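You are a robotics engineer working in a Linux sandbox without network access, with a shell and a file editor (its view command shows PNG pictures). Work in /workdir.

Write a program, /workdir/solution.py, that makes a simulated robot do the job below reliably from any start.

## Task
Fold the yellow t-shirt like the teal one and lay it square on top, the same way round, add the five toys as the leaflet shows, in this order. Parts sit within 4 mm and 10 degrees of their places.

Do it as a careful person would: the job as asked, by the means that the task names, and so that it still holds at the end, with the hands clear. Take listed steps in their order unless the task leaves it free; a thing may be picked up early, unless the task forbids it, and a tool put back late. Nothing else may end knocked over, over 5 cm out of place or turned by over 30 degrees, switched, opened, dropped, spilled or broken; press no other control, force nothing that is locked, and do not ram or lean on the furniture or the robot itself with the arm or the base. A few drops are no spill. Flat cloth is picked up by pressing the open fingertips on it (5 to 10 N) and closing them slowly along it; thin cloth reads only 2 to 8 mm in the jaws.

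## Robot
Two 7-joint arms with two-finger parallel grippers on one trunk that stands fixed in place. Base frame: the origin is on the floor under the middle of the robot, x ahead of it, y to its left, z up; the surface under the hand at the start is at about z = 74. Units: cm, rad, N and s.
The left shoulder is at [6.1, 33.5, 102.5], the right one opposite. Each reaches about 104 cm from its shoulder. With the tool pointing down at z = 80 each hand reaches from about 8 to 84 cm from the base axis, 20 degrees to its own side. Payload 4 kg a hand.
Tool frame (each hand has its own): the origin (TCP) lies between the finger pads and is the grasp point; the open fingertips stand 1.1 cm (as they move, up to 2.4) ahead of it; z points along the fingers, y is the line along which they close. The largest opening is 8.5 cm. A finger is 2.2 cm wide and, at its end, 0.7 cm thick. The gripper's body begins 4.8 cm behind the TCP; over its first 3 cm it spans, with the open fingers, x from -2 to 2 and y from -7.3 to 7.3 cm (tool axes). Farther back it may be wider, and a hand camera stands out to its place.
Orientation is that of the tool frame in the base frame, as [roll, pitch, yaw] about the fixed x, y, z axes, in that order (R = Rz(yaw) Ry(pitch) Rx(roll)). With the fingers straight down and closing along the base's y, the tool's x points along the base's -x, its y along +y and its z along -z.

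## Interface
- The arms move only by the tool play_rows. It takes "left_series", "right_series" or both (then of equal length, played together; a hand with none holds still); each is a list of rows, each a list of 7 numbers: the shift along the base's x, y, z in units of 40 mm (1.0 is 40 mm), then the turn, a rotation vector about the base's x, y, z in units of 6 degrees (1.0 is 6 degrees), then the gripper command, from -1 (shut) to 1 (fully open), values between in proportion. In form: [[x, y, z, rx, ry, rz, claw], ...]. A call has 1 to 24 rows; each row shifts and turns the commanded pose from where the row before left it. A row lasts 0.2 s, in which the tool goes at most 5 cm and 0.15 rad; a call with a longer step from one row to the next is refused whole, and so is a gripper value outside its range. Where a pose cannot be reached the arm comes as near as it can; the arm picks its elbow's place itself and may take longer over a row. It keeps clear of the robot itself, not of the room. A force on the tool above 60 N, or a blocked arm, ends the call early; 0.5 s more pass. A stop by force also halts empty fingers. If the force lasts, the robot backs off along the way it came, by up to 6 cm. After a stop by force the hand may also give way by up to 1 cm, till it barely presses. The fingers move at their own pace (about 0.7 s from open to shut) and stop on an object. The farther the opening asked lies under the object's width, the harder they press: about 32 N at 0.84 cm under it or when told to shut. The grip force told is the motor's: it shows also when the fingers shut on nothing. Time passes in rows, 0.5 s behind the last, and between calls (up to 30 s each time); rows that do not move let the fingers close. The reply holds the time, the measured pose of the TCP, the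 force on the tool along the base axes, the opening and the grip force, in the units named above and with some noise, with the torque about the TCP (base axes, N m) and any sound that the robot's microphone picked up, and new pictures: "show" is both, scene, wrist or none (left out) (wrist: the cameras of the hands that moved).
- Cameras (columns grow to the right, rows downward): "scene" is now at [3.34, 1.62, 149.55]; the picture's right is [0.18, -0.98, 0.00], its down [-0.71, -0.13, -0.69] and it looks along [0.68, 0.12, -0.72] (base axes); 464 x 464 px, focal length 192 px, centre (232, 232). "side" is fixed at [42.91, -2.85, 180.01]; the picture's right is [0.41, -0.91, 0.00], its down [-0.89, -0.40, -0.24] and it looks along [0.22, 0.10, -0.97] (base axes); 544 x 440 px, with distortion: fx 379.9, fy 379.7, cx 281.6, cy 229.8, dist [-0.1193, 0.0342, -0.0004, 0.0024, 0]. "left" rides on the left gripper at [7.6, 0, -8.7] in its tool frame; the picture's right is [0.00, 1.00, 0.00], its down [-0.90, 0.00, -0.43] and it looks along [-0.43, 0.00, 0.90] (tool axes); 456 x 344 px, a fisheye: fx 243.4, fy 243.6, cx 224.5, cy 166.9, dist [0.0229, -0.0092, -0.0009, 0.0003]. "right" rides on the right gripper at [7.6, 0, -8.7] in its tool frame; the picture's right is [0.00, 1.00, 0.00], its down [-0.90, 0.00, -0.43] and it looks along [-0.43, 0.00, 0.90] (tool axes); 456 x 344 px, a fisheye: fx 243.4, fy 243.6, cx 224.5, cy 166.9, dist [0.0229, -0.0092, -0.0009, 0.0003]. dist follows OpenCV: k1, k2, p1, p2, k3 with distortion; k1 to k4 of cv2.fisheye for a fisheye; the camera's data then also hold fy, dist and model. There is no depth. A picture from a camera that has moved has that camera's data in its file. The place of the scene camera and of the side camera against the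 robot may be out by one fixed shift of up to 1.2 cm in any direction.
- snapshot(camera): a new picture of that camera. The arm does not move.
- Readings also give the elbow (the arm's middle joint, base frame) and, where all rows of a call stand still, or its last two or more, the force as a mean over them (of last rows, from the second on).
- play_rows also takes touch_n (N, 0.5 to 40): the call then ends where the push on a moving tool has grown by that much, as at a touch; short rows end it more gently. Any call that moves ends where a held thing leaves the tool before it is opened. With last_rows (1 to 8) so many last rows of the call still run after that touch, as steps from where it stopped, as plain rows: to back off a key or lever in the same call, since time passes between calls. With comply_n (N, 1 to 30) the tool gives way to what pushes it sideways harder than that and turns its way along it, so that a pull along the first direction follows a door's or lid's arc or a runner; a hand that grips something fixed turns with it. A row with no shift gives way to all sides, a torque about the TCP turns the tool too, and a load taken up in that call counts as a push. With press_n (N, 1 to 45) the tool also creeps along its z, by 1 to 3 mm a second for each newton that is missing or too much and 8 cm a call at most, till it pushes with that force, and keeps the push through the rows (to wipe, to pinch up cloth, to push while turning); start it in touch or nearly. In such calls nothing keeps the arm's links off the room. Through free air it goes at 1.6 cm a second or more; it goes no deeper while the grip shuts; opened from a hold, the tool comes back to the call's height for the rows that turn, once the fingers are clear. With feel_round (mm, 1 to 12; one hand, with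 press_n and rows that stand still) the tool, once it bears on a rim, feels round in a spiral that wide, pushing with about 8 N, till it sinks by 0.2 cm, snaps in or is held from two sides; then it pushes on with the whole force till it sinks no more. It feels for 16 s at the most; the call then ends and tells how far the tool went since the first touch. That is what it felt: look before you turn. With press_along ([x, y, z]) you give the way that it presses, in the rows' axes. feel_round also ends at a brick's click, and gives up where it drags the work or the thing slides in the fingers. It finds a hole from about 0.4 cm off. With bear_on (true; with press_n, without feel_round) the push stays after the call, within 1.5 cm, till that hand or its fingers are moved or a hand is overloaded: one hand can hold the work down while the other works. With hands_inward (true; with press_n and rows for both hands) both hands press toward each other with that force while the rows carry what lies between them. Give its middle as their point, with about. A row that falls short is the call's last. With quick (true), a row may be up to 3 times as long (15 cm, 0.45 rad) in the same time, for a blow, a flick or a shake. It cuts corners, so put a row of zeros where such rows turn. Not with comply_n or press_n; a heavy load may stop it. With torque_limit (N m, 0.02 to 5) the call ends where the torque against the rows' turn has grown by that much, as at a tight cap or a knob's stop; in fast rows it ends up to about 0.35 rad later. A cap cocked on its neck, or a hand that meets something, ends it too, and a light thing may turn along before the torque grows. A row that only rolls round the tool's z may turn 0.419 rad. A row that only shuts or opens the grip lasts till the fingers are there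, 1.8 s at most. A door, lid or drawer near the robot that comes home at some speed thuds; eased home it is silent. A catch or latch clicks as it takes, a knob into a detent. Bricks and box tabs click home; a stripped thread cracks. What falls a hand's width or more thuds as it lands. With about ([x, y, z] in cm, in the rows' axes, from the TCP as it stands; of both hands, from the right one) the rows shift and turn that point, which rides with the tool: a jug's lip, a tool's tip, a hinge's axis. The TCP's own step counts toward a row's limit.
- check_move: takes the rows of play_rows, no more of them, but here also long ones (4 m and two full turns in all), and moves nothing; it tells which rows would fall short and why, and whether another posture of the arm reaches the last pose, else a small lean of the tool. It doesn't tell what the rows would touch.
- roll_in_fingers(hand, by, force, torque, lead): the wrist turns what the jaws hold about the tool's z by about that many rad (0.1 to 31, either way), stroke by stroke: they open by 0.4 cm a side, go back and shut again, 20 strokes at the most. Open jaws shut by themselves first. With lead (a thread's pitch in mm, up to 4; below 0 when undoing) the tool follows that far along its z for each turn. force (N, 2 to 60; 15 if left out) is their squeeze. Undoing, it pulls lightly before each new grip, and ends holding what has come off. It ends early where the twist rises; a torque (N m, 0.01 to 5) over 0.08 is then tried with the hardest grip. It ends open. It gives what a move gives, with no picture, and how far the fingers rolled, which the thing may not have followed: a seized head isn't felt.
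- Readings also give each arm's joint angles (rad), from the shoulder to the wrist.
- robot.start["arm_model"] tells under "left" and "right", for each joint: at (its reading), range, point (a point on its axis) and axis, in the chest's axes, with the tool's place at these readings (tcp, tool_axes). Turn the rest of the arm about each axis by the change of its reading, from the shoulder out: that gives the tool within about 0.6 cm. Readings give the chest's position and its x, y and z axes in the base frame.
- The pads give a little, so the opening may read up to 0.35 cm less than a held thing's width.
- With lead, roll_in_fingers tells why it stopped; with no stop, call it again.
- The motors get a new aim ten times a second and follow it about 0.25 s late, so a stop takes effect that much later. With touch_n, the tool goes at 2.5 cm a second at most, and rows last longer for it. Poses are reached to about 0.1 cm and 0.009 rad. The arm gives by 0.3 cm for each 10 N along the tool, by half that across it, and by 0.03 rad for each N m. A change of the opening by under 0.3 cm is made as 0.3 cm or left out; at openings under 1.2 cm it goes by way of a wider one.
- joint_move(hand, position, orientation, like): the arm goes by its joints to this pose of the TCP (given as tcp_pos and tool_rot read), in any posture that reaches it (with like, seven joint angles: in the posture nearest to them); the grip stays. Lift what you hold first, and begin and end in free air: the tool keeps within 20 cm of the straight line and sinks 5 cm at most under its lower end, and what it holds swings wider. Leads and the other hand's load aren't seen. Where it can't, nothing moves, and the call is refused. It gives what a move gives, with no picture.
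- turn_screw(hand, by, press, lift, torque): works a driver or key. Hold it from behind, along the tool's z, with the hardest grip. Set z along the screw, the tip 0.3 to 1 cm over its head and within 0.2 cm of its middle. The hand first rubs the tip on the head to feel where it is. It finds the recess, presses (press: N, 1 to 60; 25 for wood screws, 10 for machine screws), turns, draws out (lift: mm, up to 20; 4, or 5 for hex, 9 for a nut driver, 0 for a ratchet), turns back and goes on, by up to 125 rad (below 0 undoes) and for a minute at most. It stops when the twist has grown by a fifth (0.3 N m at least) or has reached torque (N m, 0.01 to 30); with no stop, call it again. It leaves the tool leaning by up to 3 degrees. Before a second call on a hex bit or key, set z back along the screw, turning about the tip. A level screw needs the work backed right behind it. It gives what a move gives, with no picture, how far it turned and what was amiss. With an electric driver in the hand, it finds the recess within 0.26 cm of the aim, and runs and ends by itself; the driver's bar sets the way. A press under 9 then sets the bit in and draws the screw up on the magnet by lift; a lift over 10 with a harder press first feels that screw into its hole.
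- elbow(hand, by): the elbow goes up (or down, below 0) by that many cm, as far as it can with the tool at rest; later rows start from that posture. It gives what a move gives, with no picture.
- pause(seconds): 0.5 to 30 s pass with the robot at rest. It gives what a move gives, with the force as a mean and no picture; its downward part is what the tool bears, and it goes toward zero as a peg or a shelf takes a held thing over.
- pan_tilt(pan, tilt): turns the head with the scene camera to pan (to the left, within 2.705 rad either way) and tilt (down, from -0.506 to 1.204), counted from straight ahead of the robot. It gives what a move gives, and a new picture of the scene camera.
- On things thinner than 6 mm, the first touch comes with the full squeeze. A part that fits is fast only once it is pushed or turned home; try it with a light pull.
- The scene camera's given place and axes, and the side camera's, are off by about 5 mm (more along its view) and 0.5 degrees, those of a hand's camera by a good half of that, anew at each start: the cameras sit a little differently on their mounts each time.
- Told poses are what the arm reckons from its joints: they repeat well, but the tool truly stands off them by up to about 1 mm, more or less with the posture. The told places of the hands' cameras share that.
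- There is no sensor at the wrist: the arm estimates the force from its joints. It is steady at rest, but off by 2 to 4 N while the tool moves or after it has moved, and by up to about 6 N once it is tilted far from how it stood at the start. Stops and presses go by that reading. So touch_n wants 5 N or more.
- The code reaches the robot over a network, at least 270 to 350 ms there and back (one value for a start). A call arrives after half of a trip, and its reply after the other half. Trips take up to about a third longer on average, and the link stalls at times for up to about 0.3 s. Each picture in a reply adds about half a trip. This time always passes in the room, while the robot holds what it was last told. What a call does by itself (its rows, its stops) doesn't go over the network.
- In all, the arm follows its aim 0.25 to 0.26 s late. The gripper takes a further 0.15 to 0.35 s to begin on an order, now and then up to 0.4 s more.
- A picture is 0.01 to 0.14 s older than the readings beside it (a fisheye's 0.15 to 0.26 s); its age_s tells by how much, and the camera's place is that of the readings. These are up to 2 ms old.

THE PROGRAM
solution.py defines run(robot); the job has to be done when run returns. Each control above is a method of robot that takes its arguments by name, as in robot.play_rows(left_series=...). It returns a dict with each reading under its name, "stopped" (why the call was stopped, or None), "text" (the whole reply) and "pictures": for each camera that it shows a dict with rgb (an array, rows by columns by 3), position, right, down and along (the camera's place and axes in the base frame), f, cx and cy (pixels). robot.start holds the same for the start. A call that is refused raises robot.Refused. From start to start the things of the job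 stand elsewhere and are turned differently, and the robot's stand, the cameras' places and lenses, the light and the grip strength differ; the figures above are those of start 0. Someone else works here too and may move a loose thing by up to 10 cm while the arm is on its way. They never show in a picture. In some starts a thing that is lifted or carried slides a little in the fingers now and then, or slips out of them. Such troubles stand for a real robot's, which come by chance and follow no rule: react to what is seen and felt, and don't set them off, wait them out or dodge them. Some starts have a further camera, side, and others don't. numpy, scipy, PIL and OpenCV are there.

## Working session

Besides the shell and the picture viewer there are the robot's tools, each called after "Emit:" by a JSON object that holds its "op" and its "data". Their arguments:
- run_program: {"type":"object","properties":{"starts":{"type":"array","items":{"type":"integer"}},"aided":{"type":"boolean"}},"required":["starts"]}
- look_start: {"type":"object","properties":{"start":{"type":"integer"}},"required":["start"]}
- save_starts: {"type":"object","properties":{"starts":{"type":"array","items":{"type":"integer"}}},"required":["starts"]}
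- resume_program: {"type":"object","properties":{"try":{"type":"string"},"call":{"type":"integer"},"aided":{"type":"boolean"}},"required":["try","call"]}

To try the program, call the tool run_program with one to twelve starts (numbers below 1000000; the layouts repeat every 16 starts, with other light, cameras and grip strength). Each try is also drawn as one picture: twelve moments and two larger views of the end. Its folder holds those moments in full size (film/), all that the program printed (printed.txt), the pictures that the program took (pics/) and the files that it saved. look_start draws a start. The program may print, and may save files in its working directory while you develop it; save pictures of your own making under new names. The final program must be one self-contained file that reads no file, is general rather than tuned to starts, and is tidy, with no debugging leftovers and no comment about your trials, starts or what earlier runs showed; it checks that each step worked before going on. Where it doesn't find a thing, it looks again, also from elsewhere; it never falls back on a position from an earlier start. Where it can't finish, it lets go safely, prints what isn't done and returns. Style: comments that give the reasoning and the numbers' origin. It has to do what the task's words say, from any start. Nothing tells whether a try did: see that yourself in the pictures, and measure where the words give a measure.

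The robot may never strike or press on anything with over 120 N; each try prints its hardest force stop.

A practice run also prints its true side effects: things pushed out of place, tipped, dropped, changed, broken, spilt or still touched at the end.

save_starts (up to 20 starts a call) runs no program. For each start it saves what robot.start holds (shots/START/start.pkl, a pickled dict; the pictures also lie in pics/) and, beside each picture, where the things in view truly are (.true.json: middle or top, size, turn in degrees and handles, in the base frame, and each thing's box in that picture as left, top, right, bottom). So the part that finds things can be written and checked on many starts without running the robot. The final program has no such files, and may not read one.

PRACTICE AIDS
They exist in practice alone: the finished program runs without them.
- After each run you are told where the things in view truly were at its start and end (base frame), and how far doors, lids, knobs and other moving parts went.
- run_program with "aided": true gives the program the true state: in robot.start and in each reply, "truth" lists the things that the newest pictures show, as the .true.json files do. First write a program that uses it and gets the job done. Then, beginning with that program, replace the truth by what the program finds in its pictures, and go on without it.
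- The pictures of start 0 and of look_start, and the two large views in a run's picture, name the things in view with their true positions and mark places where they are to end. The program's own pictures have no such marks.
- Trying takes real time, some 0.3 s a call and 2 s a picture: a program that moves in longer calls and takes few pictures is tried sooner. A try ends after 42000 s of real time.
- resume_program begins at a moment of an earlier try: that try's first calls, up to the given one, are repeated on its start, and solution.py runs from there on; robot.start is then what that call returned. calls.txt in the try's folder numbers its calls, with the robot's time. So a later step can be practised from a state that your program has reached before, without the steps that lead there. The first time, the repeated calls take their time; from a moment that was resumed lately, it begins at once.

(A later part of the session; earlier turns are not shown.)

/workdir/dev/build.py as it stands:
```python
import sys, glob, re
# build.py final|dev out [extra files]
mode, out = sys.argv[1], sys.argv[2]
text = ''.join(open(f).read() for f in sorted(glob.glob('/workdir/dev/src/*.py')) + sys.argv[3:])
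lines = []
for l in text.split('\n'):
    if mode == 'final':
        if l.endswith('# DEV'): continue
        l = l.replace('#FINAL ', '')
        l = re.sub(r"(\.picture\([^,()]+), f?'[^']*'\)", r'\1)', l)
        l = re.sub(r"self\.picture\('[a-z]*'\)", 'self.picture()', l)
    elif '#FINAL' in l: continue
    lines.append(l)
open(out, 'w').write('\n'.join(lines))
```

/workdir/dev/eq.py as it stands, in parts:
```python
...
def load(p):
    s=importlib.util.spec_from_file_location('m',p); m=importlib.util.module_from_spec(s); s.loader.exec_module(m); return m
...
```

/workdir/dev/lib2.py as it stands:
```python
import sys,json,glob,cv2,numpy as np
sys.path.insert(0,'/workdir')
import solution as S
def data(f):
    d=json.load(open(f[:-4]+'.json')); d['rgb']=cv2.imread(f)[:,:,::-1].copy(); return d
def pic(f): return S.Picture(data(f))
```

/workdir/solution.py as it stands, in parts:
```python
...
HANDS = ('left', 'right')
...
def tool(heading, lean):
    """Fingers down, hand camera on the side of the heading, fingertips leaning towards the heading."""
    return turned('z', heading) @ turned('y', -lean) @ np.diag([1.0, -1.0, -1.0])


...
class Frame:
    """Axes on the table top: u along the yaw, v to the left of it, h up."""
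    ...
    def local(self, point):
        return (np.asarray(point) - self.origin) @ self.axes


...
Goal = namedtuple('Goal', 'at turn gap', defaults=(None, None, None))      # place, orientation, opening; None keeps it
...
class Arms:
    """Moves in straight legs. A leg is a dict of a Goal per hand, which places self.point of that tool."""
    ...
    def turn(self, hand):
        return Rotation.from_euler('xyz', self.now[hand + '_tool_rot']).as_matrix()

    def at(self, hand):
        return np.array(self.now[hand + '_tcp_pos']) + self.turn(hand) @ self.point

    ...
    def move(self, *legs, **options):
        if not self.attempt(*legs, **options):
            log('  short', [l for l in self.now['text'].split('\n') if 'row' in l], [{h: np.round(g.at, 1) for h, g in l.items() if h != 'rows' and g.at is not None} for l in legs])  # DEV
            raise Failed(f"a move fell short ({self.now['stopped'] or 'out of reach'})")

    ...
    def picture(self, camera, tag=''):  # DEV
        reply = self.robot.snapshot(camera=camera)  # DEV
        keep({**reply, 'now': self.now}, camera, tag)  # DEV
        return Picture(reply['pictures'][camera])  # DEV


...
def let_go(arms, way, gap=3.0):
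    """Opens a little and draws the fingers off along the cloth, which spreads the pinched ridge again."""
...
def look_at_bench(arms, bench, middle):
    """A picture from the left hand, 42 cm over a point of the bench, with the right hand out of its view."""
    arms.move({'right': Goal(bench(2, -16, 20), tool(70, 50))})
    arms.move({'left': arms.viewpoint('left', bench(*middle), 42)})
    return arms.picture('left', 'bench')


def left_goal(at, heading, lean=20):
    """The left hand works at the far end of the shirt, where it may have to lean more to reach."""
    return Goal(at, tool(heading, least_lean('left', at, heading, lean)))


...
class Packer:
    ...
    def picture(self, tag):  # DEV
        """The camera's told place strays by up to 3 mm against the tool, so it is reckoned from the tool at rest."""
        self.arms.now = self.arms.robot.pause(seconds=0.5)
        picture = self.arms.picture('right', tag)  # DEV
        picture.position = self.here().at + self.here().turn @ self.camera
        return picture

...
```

```bash
cd /workdir; for d in runs/01[5-7]_start* runs/020_start*; do n=$(grep -c 'held thing left' $d/log.txt); m=$(grep -c 'set down' $d/log.txt); [ $n$m != 00 ] && { echo "== $d left:$n setdown:$m"; grep -A1 'left the tool' $d/joints.txt | grep 'left the tool' | sed 's/\] \[.*stopped/] stopped/' | cut -c1-90; grep -v -e seated -e TRUTH -e '^block' $d/log.txt | grep -B3 -A1 'left the tool' | grep -e way -e pose -e SABOT | cut -c1-150; }; done; head -c 600 runs/019_start208/calls.txt; grep -l 'left the tool' runs/019_*/calls.txt
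```

```text
== runs/015_start15 left:1 setdown:0
148.8 12 r [53.4, -38.0, 85.0] stopped in row 10 (right hand): the held thing left the too
  way 0.06 [ 41.25 -47.89  85.07] [ 52.83 -39.76  85.07] [ 54.87 -32.77  85.07]
  stopped stopped in row 10 (right hand): the held thing left the tool; the commanded pose is now the measured one
  pose dough tub [ 49.27 -48.75  76.  ] [ 0.6 -0.8  0. ] 0.64
== runs/016_start12 left:0 setdown:2
== runs/016_start8 left:1 setdown:0
588.8 24 r [55.4, -46.3, 94.0] stopped in row 24 (right hand): the held thing left the too
  SABOTAGE topple
  stopped stopped in row 24 (right hand): the held thing left the tool; the commanded pose is now the measured one
== runs/017_start113 left:0 setdown:1
== runs/017_start114 left:1 setdown:0
137.7 10 l [63.1, 32.3, 76.9] stopped in row 7 (right hand): the held thing left the tool;
  stopped stopped in row 7 (right hand): the held thing left the tool; the commanded pose is now the measured one
== runs/017_start127 left:1 setdown:0
137.4 10 l [64.4, 14.7, 76.9] stopped in row 6 (left hand): the held thing left the tool; 
  stopped stopped in row 6 (left hand): the held thing left the tool; the commanded pose is now the measured one
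== runs/020_start224 left:0 setdown:1
== runs/020_start225 left:1 setdown:0
534.6 15 r [44.7, -31.7, 95.9] stopped in row 11 (right hand): the held thing left the too
  SABOTAGE bead tube (-3, 'wall', 0) 0 0
  stopped stopped in row 11 (right hand): the held thing left the tool; the commanded pose is now the measured one
  pose bead tube [ 49.46 -44.6   75.75] [ 0.58 -0.82  0.  ] 0.9
== runs/020_start226 left:2 setdown:0
376.6 14 r [64.7, -41.1, 91.8] stopped in row 5 (right hand): the held thing left the tool
708.6 19 r [65.0, -36.8, 85.6] stopped in row 9 (right hand): the held thing left the tool
  SABOTAGE chalk (4, 'wall', 180) 0 0
  stopped stopped in row 5 (right hand): the held thing left the tool; the commanded pose is now the measured one
  pose chalk [ 64.64 -41.2   78.5 ] [0. 0. 1.] 0.86
  stopped stopped in row 9 (right hand): the held thing left the tool; the commanded pose is now the measured one
== runs/020_start231 left:1 setdown:0
306.6 14 r [60.9, -50.2, 92.2] stopped in row 6 (right hand): the held thing left the tool
  SABOTAGE dough tub (6, 'wall', 180) 0 0
  stopped stopped in row 6 (right hand): the held thing left the tool; the commanded pose is now the measured one
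  pose dough tub [ 60.67 -49.98  77.3 ] [0. 0. 1.] 0.84
== runs/020_start237 left:1 setdown:0
333.4 6 r [45.1, -24.6, 83.0] stopped in row 6 (right hand): the held thing left the tool;
  way 0.1 [ 38.71 -28.13  80.91] [ 45.09 -24.6   80.91] [ 45.09 -24.6   84.71] [ 50.1  -12.6   84.71]
  stopped stopped in row 6 (right hand): the held thing left the tool; the commanded pose is now the measured one
  pose dough tub [ 42.89 -24.78  77.3 ] [0. 0. 1.] 0.67
1 8.2 s joint_move
2 15.9 s joint_move
3 18.1 s joint_move
4 19.3 s play_rows
5 19.6 s snapshot
6 22.3 s play_rows
7 24.9 s play_rows
8 25.2 s snapshot
9 29.0 s play_rows
10 31.4 s play_rows
11 32.6 s play_rows
12 33.0 s snapshot
13 33.5 s snapshot
14 35.6 s play_rows
15 37.0 s play_rows
16 46.9 s play_rows
17 49.3 s play_rows
18 53.0 s play_rows
19 58.1 s play_rows
20 61.0 s play_rows
21 64.4 s play_rows
22 67.1 s play_rows
23 67.4 s snapshot
24 67.9 s check_move
25 68.2 s check_move
26 71.7 s play_rows
27 75.6 s play_rows
28 77.6 s play_rows
29 77.9 s snapshot
30 78.4 s snapshot
31 79.8 s pl
```

```bash
cd /workdir; for s in 114 127; do grep -v TRUTH runs/017_start$s/log.txt | grep -B3 -A4 'left the tool' | cut -c1-200; done; grep -c 'left the tool' runs/018_*/log.txt runs/021_*/log.txt | grep -v ':0'; grep -h stopped runs/018_*/log.txt runs/021_*/log.txt | head; cat runs/019_start208/printed.txt; grep -h "set down" -B4 runs/017_start113/log.txt runs/020_start224/log.txt | grep -v TRUTH | cut -c1-200
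```

```text
strip True [38.   9.6] off -0.12 yaw 2.0 width [16.4 16.4 17.6 18.  17.8 18.  18. ]
pile [59.92 -2.46 74.  ] -0.26 0.74
  bare 0 of 524
  stopped stopped in row 7 (right hand): the held thing left the tool; the commanded pose is now the measured one
shut t=137.7 real=2078 l [63.2 31.5 74.4] 0.59 8.9 r [63.6 24.  74.5] 1.45 0.1
hang t=142.6 real=2290 l [ 63.1  31.5 102. ] 0.56 15.1 r [ 63.3  24.  102. ] 0.48 22.3
pitch 35
laid t=151.8 real=2655 l [51.   1.4 78.6] 0.56 14.7 r [50.9 -6.2 78.6] 0.48 22.2
strip True [38.82  6.4 ] off 0.45 yaw -1.41 width [16.2 16.4 16.4 16.6 16.6 16.8 17. ]
pile [ 54.76 -17.    74.  ] 0.6 0.73
  bare 0 of 509
  stopped stopped in row 6 (left hand): the held thing left the tool; the commanded pose is now the measured one
shut t=137.4 real=1888 l [64.5 13.9 74.4] 2.11 0.1 r [64.3  7.4 74.2] 1.37 1.1
hang t=142.9 real=2167 l [ 64.  14. 102.] 0.6 12.1 r [ 63.9   7.5 102. ] 0.65 9.4
pitch 25
laid t=152.7 real=2573 l [ 45.7 -14.   78.7] 0.6 12.0 r [ 45.8 -20.4  78.7] 0.65 9.2
runs/018_start112/log.txt:1
  stopped stopped in row 6 (left hand): the held thing left the tool; the commanded pose is now the measured one
Not done: the yellow shirt lies on the teal one, but not neatly (a part sticks out by 1.6 cm).
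Not done: not all the toys are in (the bead tube is out of reach).
  way 0.1 [ 55.7  -39.94  80.88] [ 55.78 -29.74  80.88] [ 55.78 -29.74  84.68] [ 54.76 -17.74  84.68]
  match 0.28 0.0
  stopped stopped in row 10 (right hand): the force on the tool changed by as much as was asked; the commanded pose now lies on the row's line, as far along as the tool got
  set down t=325.7 real=3150 l [ 49.4  34.2 101.7] 8.53 0.0 r [ 55.9 -29.8  80.9] 3.97 20.6
--
  way 0.14 [ 76.5  -32.68  83.98] [ 69.76 -34.81  83.98] [ 69.76 -34.81  87.78] [ 59.75 -17.03  87.78]
  match 0.33 0.0
  stopped stopped in row 11 (right hand): the force on the tool changed by as much as was asked; the commanded pose now lies on the row's line, as far along as the tool got
  set down t=759.5 real=4648 l [ 59.5  33.9 101.6] 8.52 0.2 r [ 69.8 -34.8  83.6] 2.88 19.7
```

```bash
cd /workdir; awk '$1>600 && $1<740' runs/020_start233/joints.txt | grep -B2 -A1 'row 24' | cut -c1-170 | head -20; grep -h "TRUTH  bead" runs/020_start233/log.txt | tail -2 | cut -c1-200; ls runs/020_start233/ | grep -c pkl; ls runs/020_start233/film; grep -h -A3 "SABOTAGE chalk" runs/020_start230/log.txt | cut -c1-200; grep "TRUTH  sidewalk" runs/020_start230/log.txt | tail -3 | cut -c1-200
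```

```text
655.0 5 r [45.4, -28.2, 89.0] [1.46, 0.71, 1.43, 2.51, -2.02, 0.33, 1.3] [10.0, -5.0, 134.0] [1.2, 1.7, 0.7] 
658.7 11 r [53.0, -30.1, 89.0] [0.3, 0.58, 0.12, 1.64, -2.92, -1.0, 1.24] [28.0, -27.0, 138.0] [-0.4, -0.3, -1.1] 
664.3 24 r [52.9, -30.1, 78.2] [0.19, 0.76, -0.05, 1.73, -2.72, -0.76, 1.02] [35.0, -28.0, 133.0] [0.4, -2.1, -0.7] stopped in row 24 (right hand): the force on the tool 
666.1 5 r [52.9, -30.2, 89.1] [0.14, 0.58, -0.13, 1.63, -2.76, -1.03, 1.1] [29.0, -30.0, 138.0] [-0.4, -1.0, 0.1] 
--
714.1 5 r [45.4, -28.2, 89.1] [0.68, 0.32, 0.23, 2.49, 1.94, 0.44, -2.68] [17.0, -25.0, 142.0] [0.1, 1.3, 1.3] 
717.8 11 r [53.0, -30.1, 89.0] [0.26, 0.58, 0.06, 1.63, 0.26, 1.01, -1.94] [29.0, -28.0, 138.0] [-0.7, 0.1, -1.4] 
723.5 24 r [53.0, -30.0, 78.2] [0.27, 0.76, 0.08, 1.72, 0.3, 0.74, -2.01] [34.0, -26.0, 133.0] [-0.5, 0.0, -1.3] stopped in row 24 (right hand): the force on the tool cha
725.3 5 r [52.9, -30.1, 89.1] [0.27, 0.58, 0.07, 1.64, 0.26, 1.0, -1.93] [28.0, -27.0, 138.0] [-0.3, 0.1, -1.6] 
   TRUTH  bead tube {'centre': [47.1, -28.8, 75.7], 'yaw': 69.0, 'tilt': 90, 'foot_top_z': [73.4, 78.1]}
   TRUTH  bead tube {'centre': [47.1, -28.8, 75.7], 'yaw': 69.0, 'tilt': 90, 'foot_top_z': [73.4, 78.1]}
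136
00_0s.png
01_40s.png
02_95s.png
03_142s.png
04_203s.png
05_288s.png
06_450s.png
07_620s.png
08_768s.png
09_902s.png
10_1114s.png
11_1185s.png
  SABOTAGE chalk (-6, 'wall', 0) 0 0
  stopped stopped in row 5 (right hand): the force on the tool changed by as much as was asked; the commanded pose now lies on the row's line, as far along as the tool got
block [ 59.94 -22.7   74.  ] 0.07 0.57
  seated bubble bottle [0.41 0.85 0.  ]
   TRUTH  sidewalk chalk {'centre': [42.3, -69.1, 1.2], 'yaw': 48.0, 'tilt': 91, 'foot_top_z': [-0.4, 2.8]}
   TRUTH  sidewalk chalk {'centre': [42.3, -69.1, 1.2], 'yaw': 48.0, 'tilt': 91, 'foot_top_z': [-0.4, 2.8]}
   TRUTH  sidewalk chalk {'centre': [42.3, -69.1, 1.2], 'yaw': 48.0, 'tilt': 91, 'foot_top_z': [-0.4, 2.8]}
```

```bash
cd /workdir; sed -n 12,23p runs/021_start227/calls.txt | tr '\n' ';'; echo; sed -n 12,23p runs/020_start235/calls.txt | tr '\n' ';'; echo; grep -h -m2 -e ^laid -e ^bench runs/021_start227/log.txt runs/020_start235/log.txt; python3 dev/stage2.py 021 flip 6; cat dev/x_toys.py | head -50
```

```text
12 30.4 s snapshot;13 30.8 s snapshot;14 32.2 s play_rows;15 33.6 s play_rows;16 43.0 s play_rows;17 44.5 s play_rows;18 47.9 s play_rows;19 52.9 s play_rows;20 55.7 s play_rows;21 58.9 s play_rows;22 62.2 s play_rows;23 62.5 s snapshot;
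12 30.5 s snapshot;13 31.0 s snapshot;14 32.4 s play_rows;15 33.8 s play_rows;16 43.2 s play_rows;17 44.9 s play_rows;18 48.7 s play_rows;19 53.8 s play_rows;20 56.7 s play_rows;21 60.0 s play_rows;22 62.8 s play_rows;23 63.0 s snapshot;
bench [46.5  19.75 74.  ]
laid t=52.9 real=850 l [78.9 46.5 79.1] 0.32 7.1 r [51.4 40.  75.5] 0.28 36.7
bench [47.69  3.75 74.  ]
laid t=53.8 real=900 l [78.5 30.4 79.2] 0.32 6.2 r [49.5 24.1 75.5] 0.28 23.8
T5 = [t.name for t in TOYS]
PLAN = {4: dict.fromkeys(T5, 'topple'), 5: dict.fromkeys(T5, 'topple'), 6: dict.fromkeys(T5, 'topple'), 9: dict.fromkeys(T5, 'topple'), 8: dict.fromkeys(T5, 'topple'),
        12: {'bubble bottle': 'miss', 'kaleidoscope': 'miss', 'dough tub': 'miss', 'chalk': 'miss', 'bead tube': 'far'}}
TODO = {}; RNG = [None]
def sabotage(self, toy, held, hole):
    kind = TODO.pop(toy.name, None); arms = self.arms
    if kind: log('  SABOTAGE', kind)
    if kind == 'topple':    # lay it down at a random free place and turn
        rng = RNG[0]; carried = toy.rings(held, [0, 3, 6])[:, ::3]; start = over(self.here(), 20)
        for _ in range(400):
            yaw = rng.uniform(-180, 180); axis = np.array([np.cos(np.radians(yaw)), np.sin(np.radians(yaw)), 0])
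            foot = self.block(rng.uniform(-12, 14), rng.uniform(-22, -8), toy.width / 2 + 1) - axis * toy.height / 2
            stand = self.upright_at(held, foot, yaw + 180)
            turn = Rotation.from_rotvec(np.cross(UP, axis) * np.radians(42)).as_matrix() @ stand.turn
            goal = Goal(foot - turn @ held.foot, turn, None)
            lying = toy.rings(Pose(foot, axis), [0, 3, 6, toy.height]).reshape(-1, 3)
            if self.block.local(lying)[:, 1].max() > -4.5 or self.block.local(lying)[:, 1].min() < -26 or self.block.local(lying)[:, 0].min() < -15: continue
            if min([o.distance(p, lying).min() for o, p in self.poses.items() if o != toy and p is not None]) < 1: continue
            if self.crowding(toy, goal._replace(gap=toy.width + 3), carried) < 0.5 and self.can(start, over(goal, 20), goal, over(goal)): break
        else: log('  no place'); return False
        self.go(start, over(goal, 20)); self.lower(goal.at[2] - 1.5); self.set_gap(toy.width + 3); self.go(over(self.here())); arms.robot.pause(seconds=3)
        return True
    if kind == 'miss': hole.at[:2] += RNG[0].permutation([0.4, -0.2])
    if kind == 'far': hole.at[:2] += [0, -1.2]
    return False
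def run(robot):
    arms = Arms(robot); k = layout(robot); TODO.update(PLAN.get(k, {})); RNG[0] = np.random.default_rng(k)
    try:
        shirt, pile = locate(arms)
        pile = look_at_pile(arms, pile)
        arms.move({'left': Goal(pile(-5, 36, 25), tool(-45, 30), OPEN)})
        Packer(arms, pile).run()
        print('DONE'); info(arms, 'DONE')
    except Failed as e:
        print('FAILED', e); info(arms, 'failed'); arms.picture('scene', 'failed')
```

View /workdir/view/flip.png

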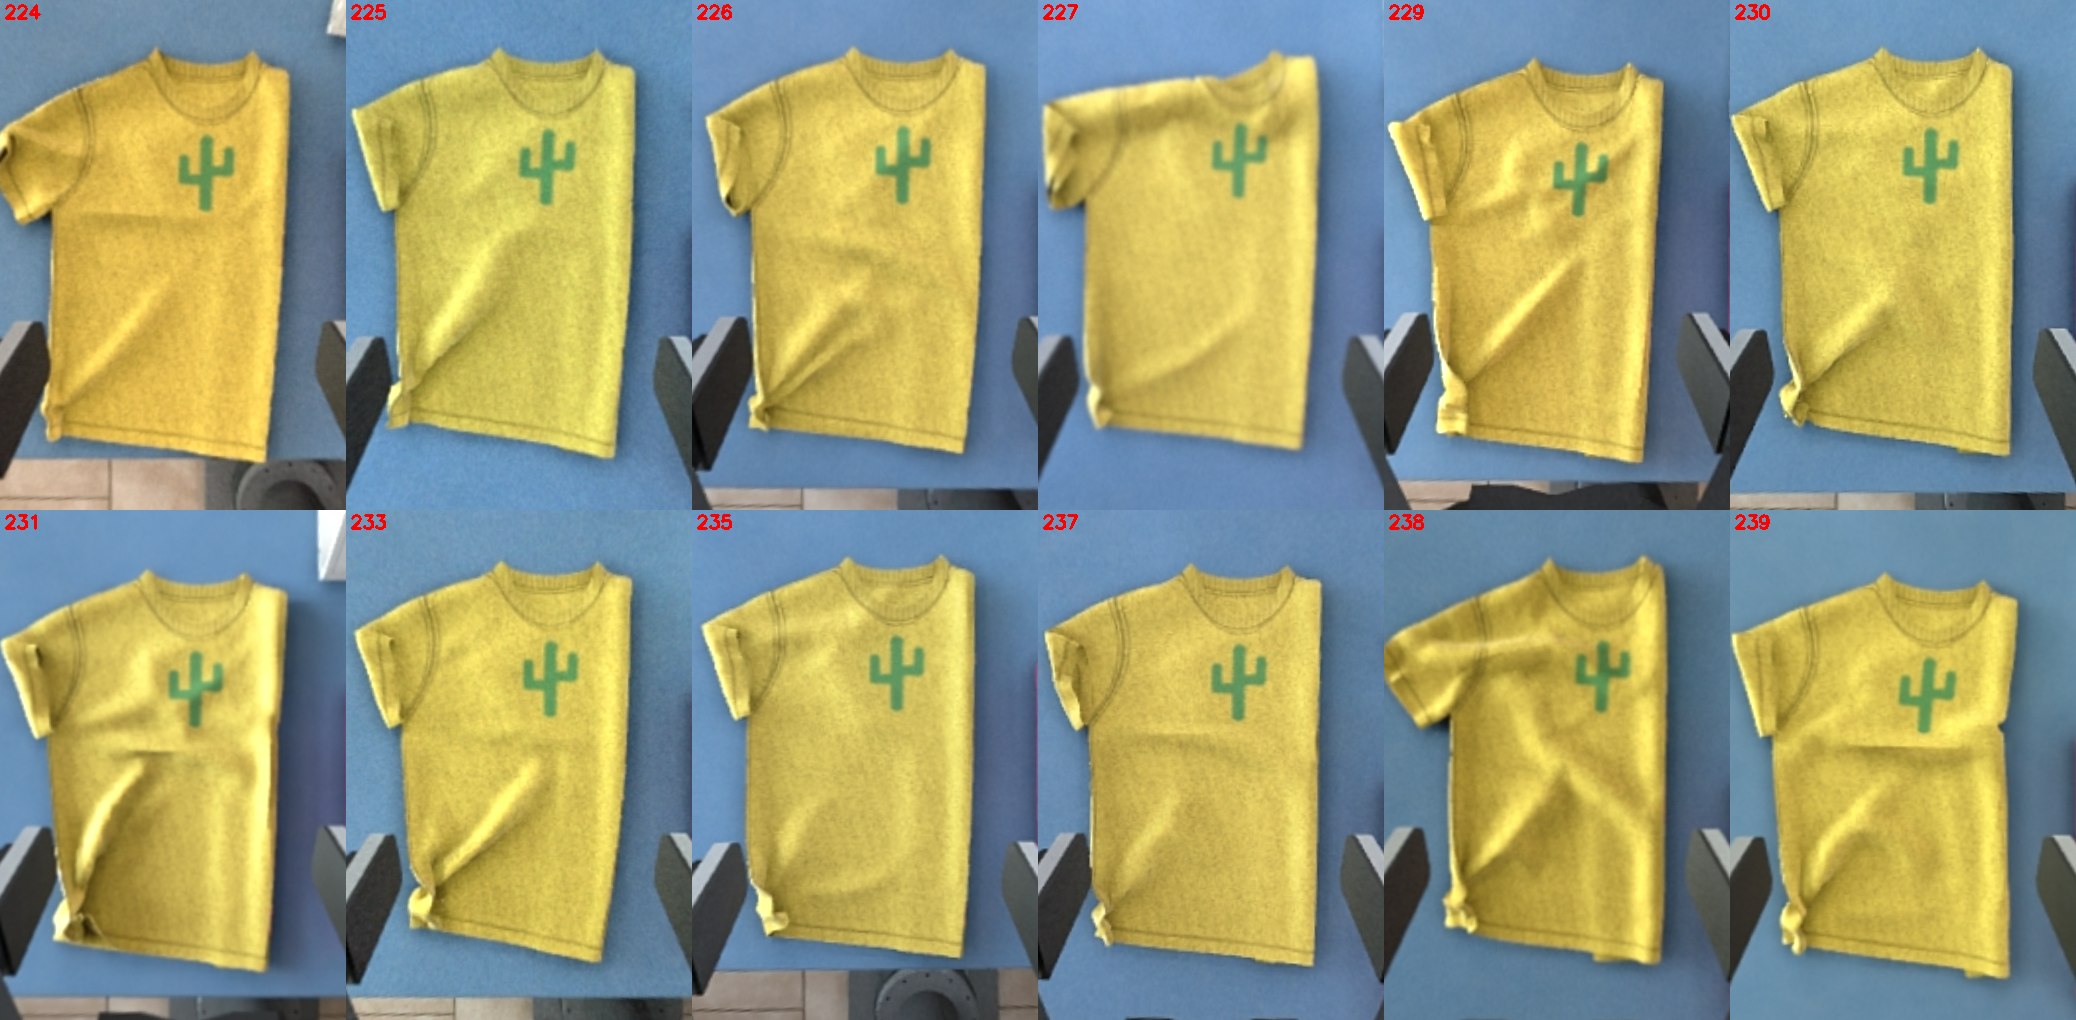

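```bash
cd /workdir; cat > dev/x_r1.py <<'E'
def run(robot):
    arms = Arms(robot); arms.gap = dict.fromkeys(HANDS, 0)
    L, R = arms.at('left'), arms.at('right'); bench = Frame((46.5, 19.75) if L[1] > 40 else (47.69, 3.75))
    sleeve_u, hem_u = bench.local(L)[0], bench.local(R)[0]
    end = {h: Goal(arms.at(h), arms.turn(h)) for h in HANDS}
    def both(hem_vh, sleeve_vh, lean, heading):
        return {'left': left_goal(bench(sleeve_u, *sleeve_vh), bench.yaw, lean), 'right': Goal(bench(hem_u, *hem_vh), tool(bench.yaw + heading, 55))}
    arms.picture('left', 'laid'); arms.picture('scene', 'laid')
    mid, top = both((17.3, 5), (18.3, 11), 30, 75), both((0.6, 20.7), (0.6, 27.7), 40, 80)
    arms.move(mid, top, step=2.5)
    arms.picture('left', 'top'); arms.picture('right', 'top'); arms.picture('scene', 'top')
    arms.move(mid, end, step=2.5)
    arms.picture('left', 'laid2')
    let_go(arms, bench.axes @ [0, 2.5, 0.5])
    look_at_bench(arms, bench, (19, 10))
E
python3 dev/build.py dev solution.py dev/x_r1.py
```

```text
(no output)
```

Emit:
{"op": "resume_program", "data": {"try": "021_start227", "call": 19, "aided": true}}

```text
start 227: the program ran to its end; ended at 73 s after 12 calls; force stops 0; side effects: none; picture: runs/022_start227/film.png
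truly, at the start (base frame, cm): yellow t-shirt middle [67.3, 39.9, 74.2], its own corners (two of the hem, then the upper outer ends) [[45.5, 21.4, 74.2], [42.9, 54.6, 74.2], [76.8, 65.9, 74.3], [80.7, 15.6, 74.3]], the middle of its top edge [87.5, 41.4, 74.2], 100% lying open; bubble bottle middle [60.3, -37.1, 78.6], turned 83.0 degrees; kaleidoscope middle [53.8, -25.4, 79.2], turned -126.0 degrees; dough tub middle [47.9, -36.4, 77.3], turned -126.0 degrees; sidewalk chalk middle [60.3, -25.9, 78.5], turned -13.0 degrees; bead tube middle [43.6, -27.6, 77.9], turned -107.0 degrees; folded teal t-shirt middle [54.9, -2.3, 75.4], turned -90.0 degrees; gift tray middle [55.0, -5.5, 75.8], turned -90.0 degrees
truly, at the end (base frame, cm): yellow t-shirt middle [69.4, 31.4, 74.6], its own corners (two of the hem, then the upper outer ends) [[49.6, 39.0, 76.2], [46.0, 27.6, 74.2], [80.7, 36.3, 74.1], [81.3, 46.2, 76.0]], the middle of its top edge [85.7, 28.4, 74.5], 66% lying open; bubble bottle middle [60.3, -37.1, 78.6], turned 83.0 degrees; kaleidoscope middle [53.8, -25.4, 79.2], turned -126.0 degrees; dough tub middle [47.9, -36.4, 77.3], turned -126.0 degrees; sidewalk chalk middle [60.3, -25.9, 78.5], turned -13.0 degrees; bead tube middle [43.6, -27.6, 77.9], turned -107.0 degrees; folded teal t-shirt middle [54.9, -2.3, 75.4], turned -90.0 degrees; gift tray middle [55.0, -5.5, 75.8], turned -90.0 degrees
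```

```bash
cd /workdir; python3 - <<'E'
import pickle,glob,cv2,numpy as np
ims=[]
for f in sorted(glob.glob('runs/022_start227/s0*.pkl')):
    im=pickle.load(open(f,'rb'))['pic']['rgb'][:,:,::-1].copy()
    if 'scene' in f: im=cv2.resize(im[90:280,60:312],(456,344),interpolation=cv2.INTER_CUBIC)
    cv2.putText(im,f.split('/')[-1],(4,18),0,0.6,(0,0,255),2); ims.append(im)
ims.append(ims[0]*0)
cv2.imwrite('view/r1.png',np.vstack([np.hstack(ims[:4]),np.hstack(ims[4:8])]))
E
```

```text
(no output)
```

View /workdir/view/r1.png

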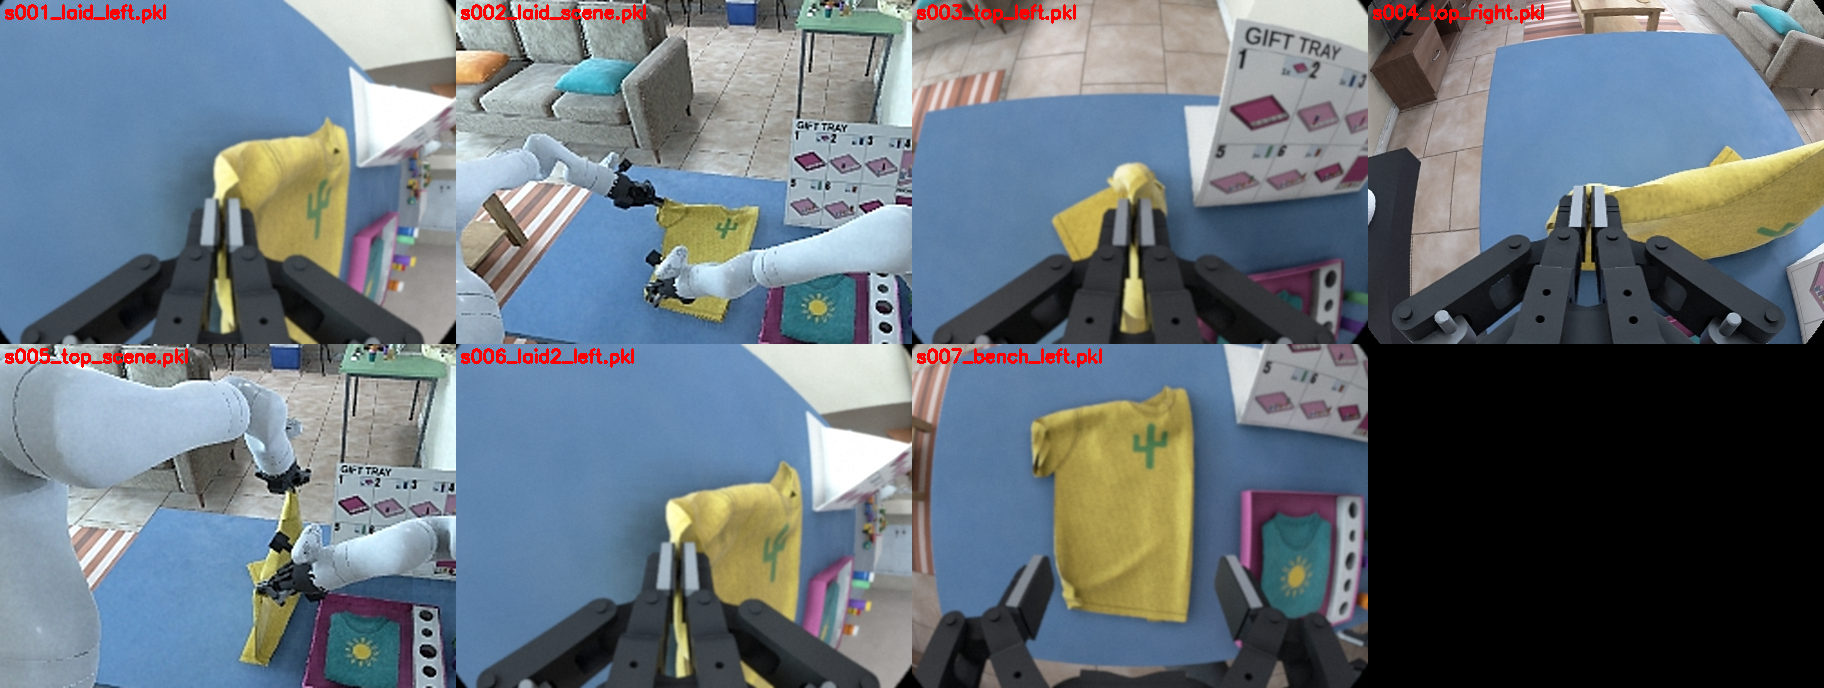

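```bash
cd /workdir; cat > dev/x_r1.py <<'E'
def run(robot):
    arms = Arms(robot); arms.gap = dict.fromkeys(HANDS, 0)
    L, R = arms.at('left'), arms.at('right'); bench = Frame((46.5, 19.75) if L[1] > 40 else (47.69, 3.75))
    sleeve_u, hem_u = bench.local(L)[0], bench.local(R)[0]
    end = {h: Goal(arms.at(h), arms.turn(h)) for h in HANDS}
    def both(hem_vh, sleeve_vh, du=0):
        return {'left': Goal(bench(sleeve_u + du, *sleeve_vh)), 'right': Goal(bench(hem_u + du, *hem_vh))}
    arms.picture('left', 'laid')
    mid, top = both((18, 11), (24, 15)), both((13, 17), (17.5, 22.5))
    arms.move(mid, step=2.5); arms.picture('left', 'mid')
    arms.move(top, step=2.5); arms.picture('left', 'top')
    arms.move(mid, step=2.5); arms.picture('left', 'mid')
    arms.move(end, step=2.5)
    arms.picture('left', 'laid2')
    let_go(arms, bench.axes @ [0, 2.5, 0.5])
    look_at_bench(arms, bench, (19, 10))
E
python3 dev/build.py dev solution.py dev/x_r1.py; cat > dev/pk.py <<'E'
import pickle,glob,cv2,numpy as np,sys
ims=[]; cols=int(sys.argv[1])
for f in [f for p in sys.argv[2:] for f in sorted(glob.glob(p))]:
    im=pickle.load(open(f,'rb'))['pic']['rgb'][:,:,::-1].copy()
    if 'scene' in f: im=cv2.resize(im[90:280,60:312],(456,344),interpolation=cv2.INTER_CUBIC)
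    cv2.putText(im,f.split('start')[-1],(4,18),0,0.6,(0,0,255),2); ims.append(im)
while len(ims)%cols: ims.append(ims[0]*0)
cv2.imwrite('/workdir/view/r1.png',np.vstack([np.hstack(ims[i:i+cols]) for i in range(0,len(ims),cols)]))
E
```

```text
(no output)
```

Emit:
{"op": "resume_program", "data": {"try": "021_start227", "call": 19, "aided": true}}

```text
start 227: the program ran to its end; ended at 71 s after 13 calls; force stops 0; side effects: none; picture: runs/023_start227/film.png
truly, at the start (base frame, cm): yellow t-shirt middle [67.3, 39.9, 74.2], its own corners (two of the hem, then the upper outer ends) [[45.5, 21.4, 74.2], [42.9, 54.6, 74.2], [76.8, 65.9, 74.3], [80.7, 15.6, 74.3]], the middle of its top edge [87.5, 41.4, 74.2], 100% lying open; bubble bottle middle [60.3, -37.1, 78.6], turned 83.0 degrees; kaleidoscope middle [53.8, -25.4, 79.2], turned -126.0 degrees; dough tub middle [47.9, -36.4, 77.3], turned -126.0 degrees; sidewalk chalk middle [60.3, -25.9, 78.5], turned -13.0 degrees; bead tube middle [43.6, -27.6, 77.9], turned -107.0 degrees; folded teal t-shirt middle [54.9, -2.3, 75.4], turned -90.0 degrees; gift tray middle [55.0, -5.5, 75.8], turned -90.0 degrees
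truly, at the end (base frame, cm): yellow t-shirt middle [69.5, 34.6, 74.6], its own corners (two of the hem, then the upper outer ends) [[50.0, 39.4, 75.1], [46.4, 29.9, 74.2], [81.4, 36.2, 74.1], [82.3, 51.1, 75.6]], the middle of its top edge [88.1, 32.2, 74.2], 70% lying open; bubble bottle middle [60.3, -37.1, 78.6], turned 83.0 degrees; kaleidoscope middle [53.8, -25.4, 79.2], turned -126.0 degrees; dough tub middle [47.9, -36.4, 77.3], turned -126.0 degrees; sidewalk chalk middle [60.3, -25.9, 78.5], turned -13.0 degrees; bead tube middle [43.6, -27.6, 77.9], turned -107.0 degrees; folded teal t-shirt middle [54.9, -2.3, 75.4], turned -90.0 degrees; gift tray middle [55.0, -5.5, 75.8], turned -90.0 degrees
```

```bash
cd /workdir; python3 dev/pk.py 3 'runs/023_start227/s0*.pkl'
```

```text
(no output)
```

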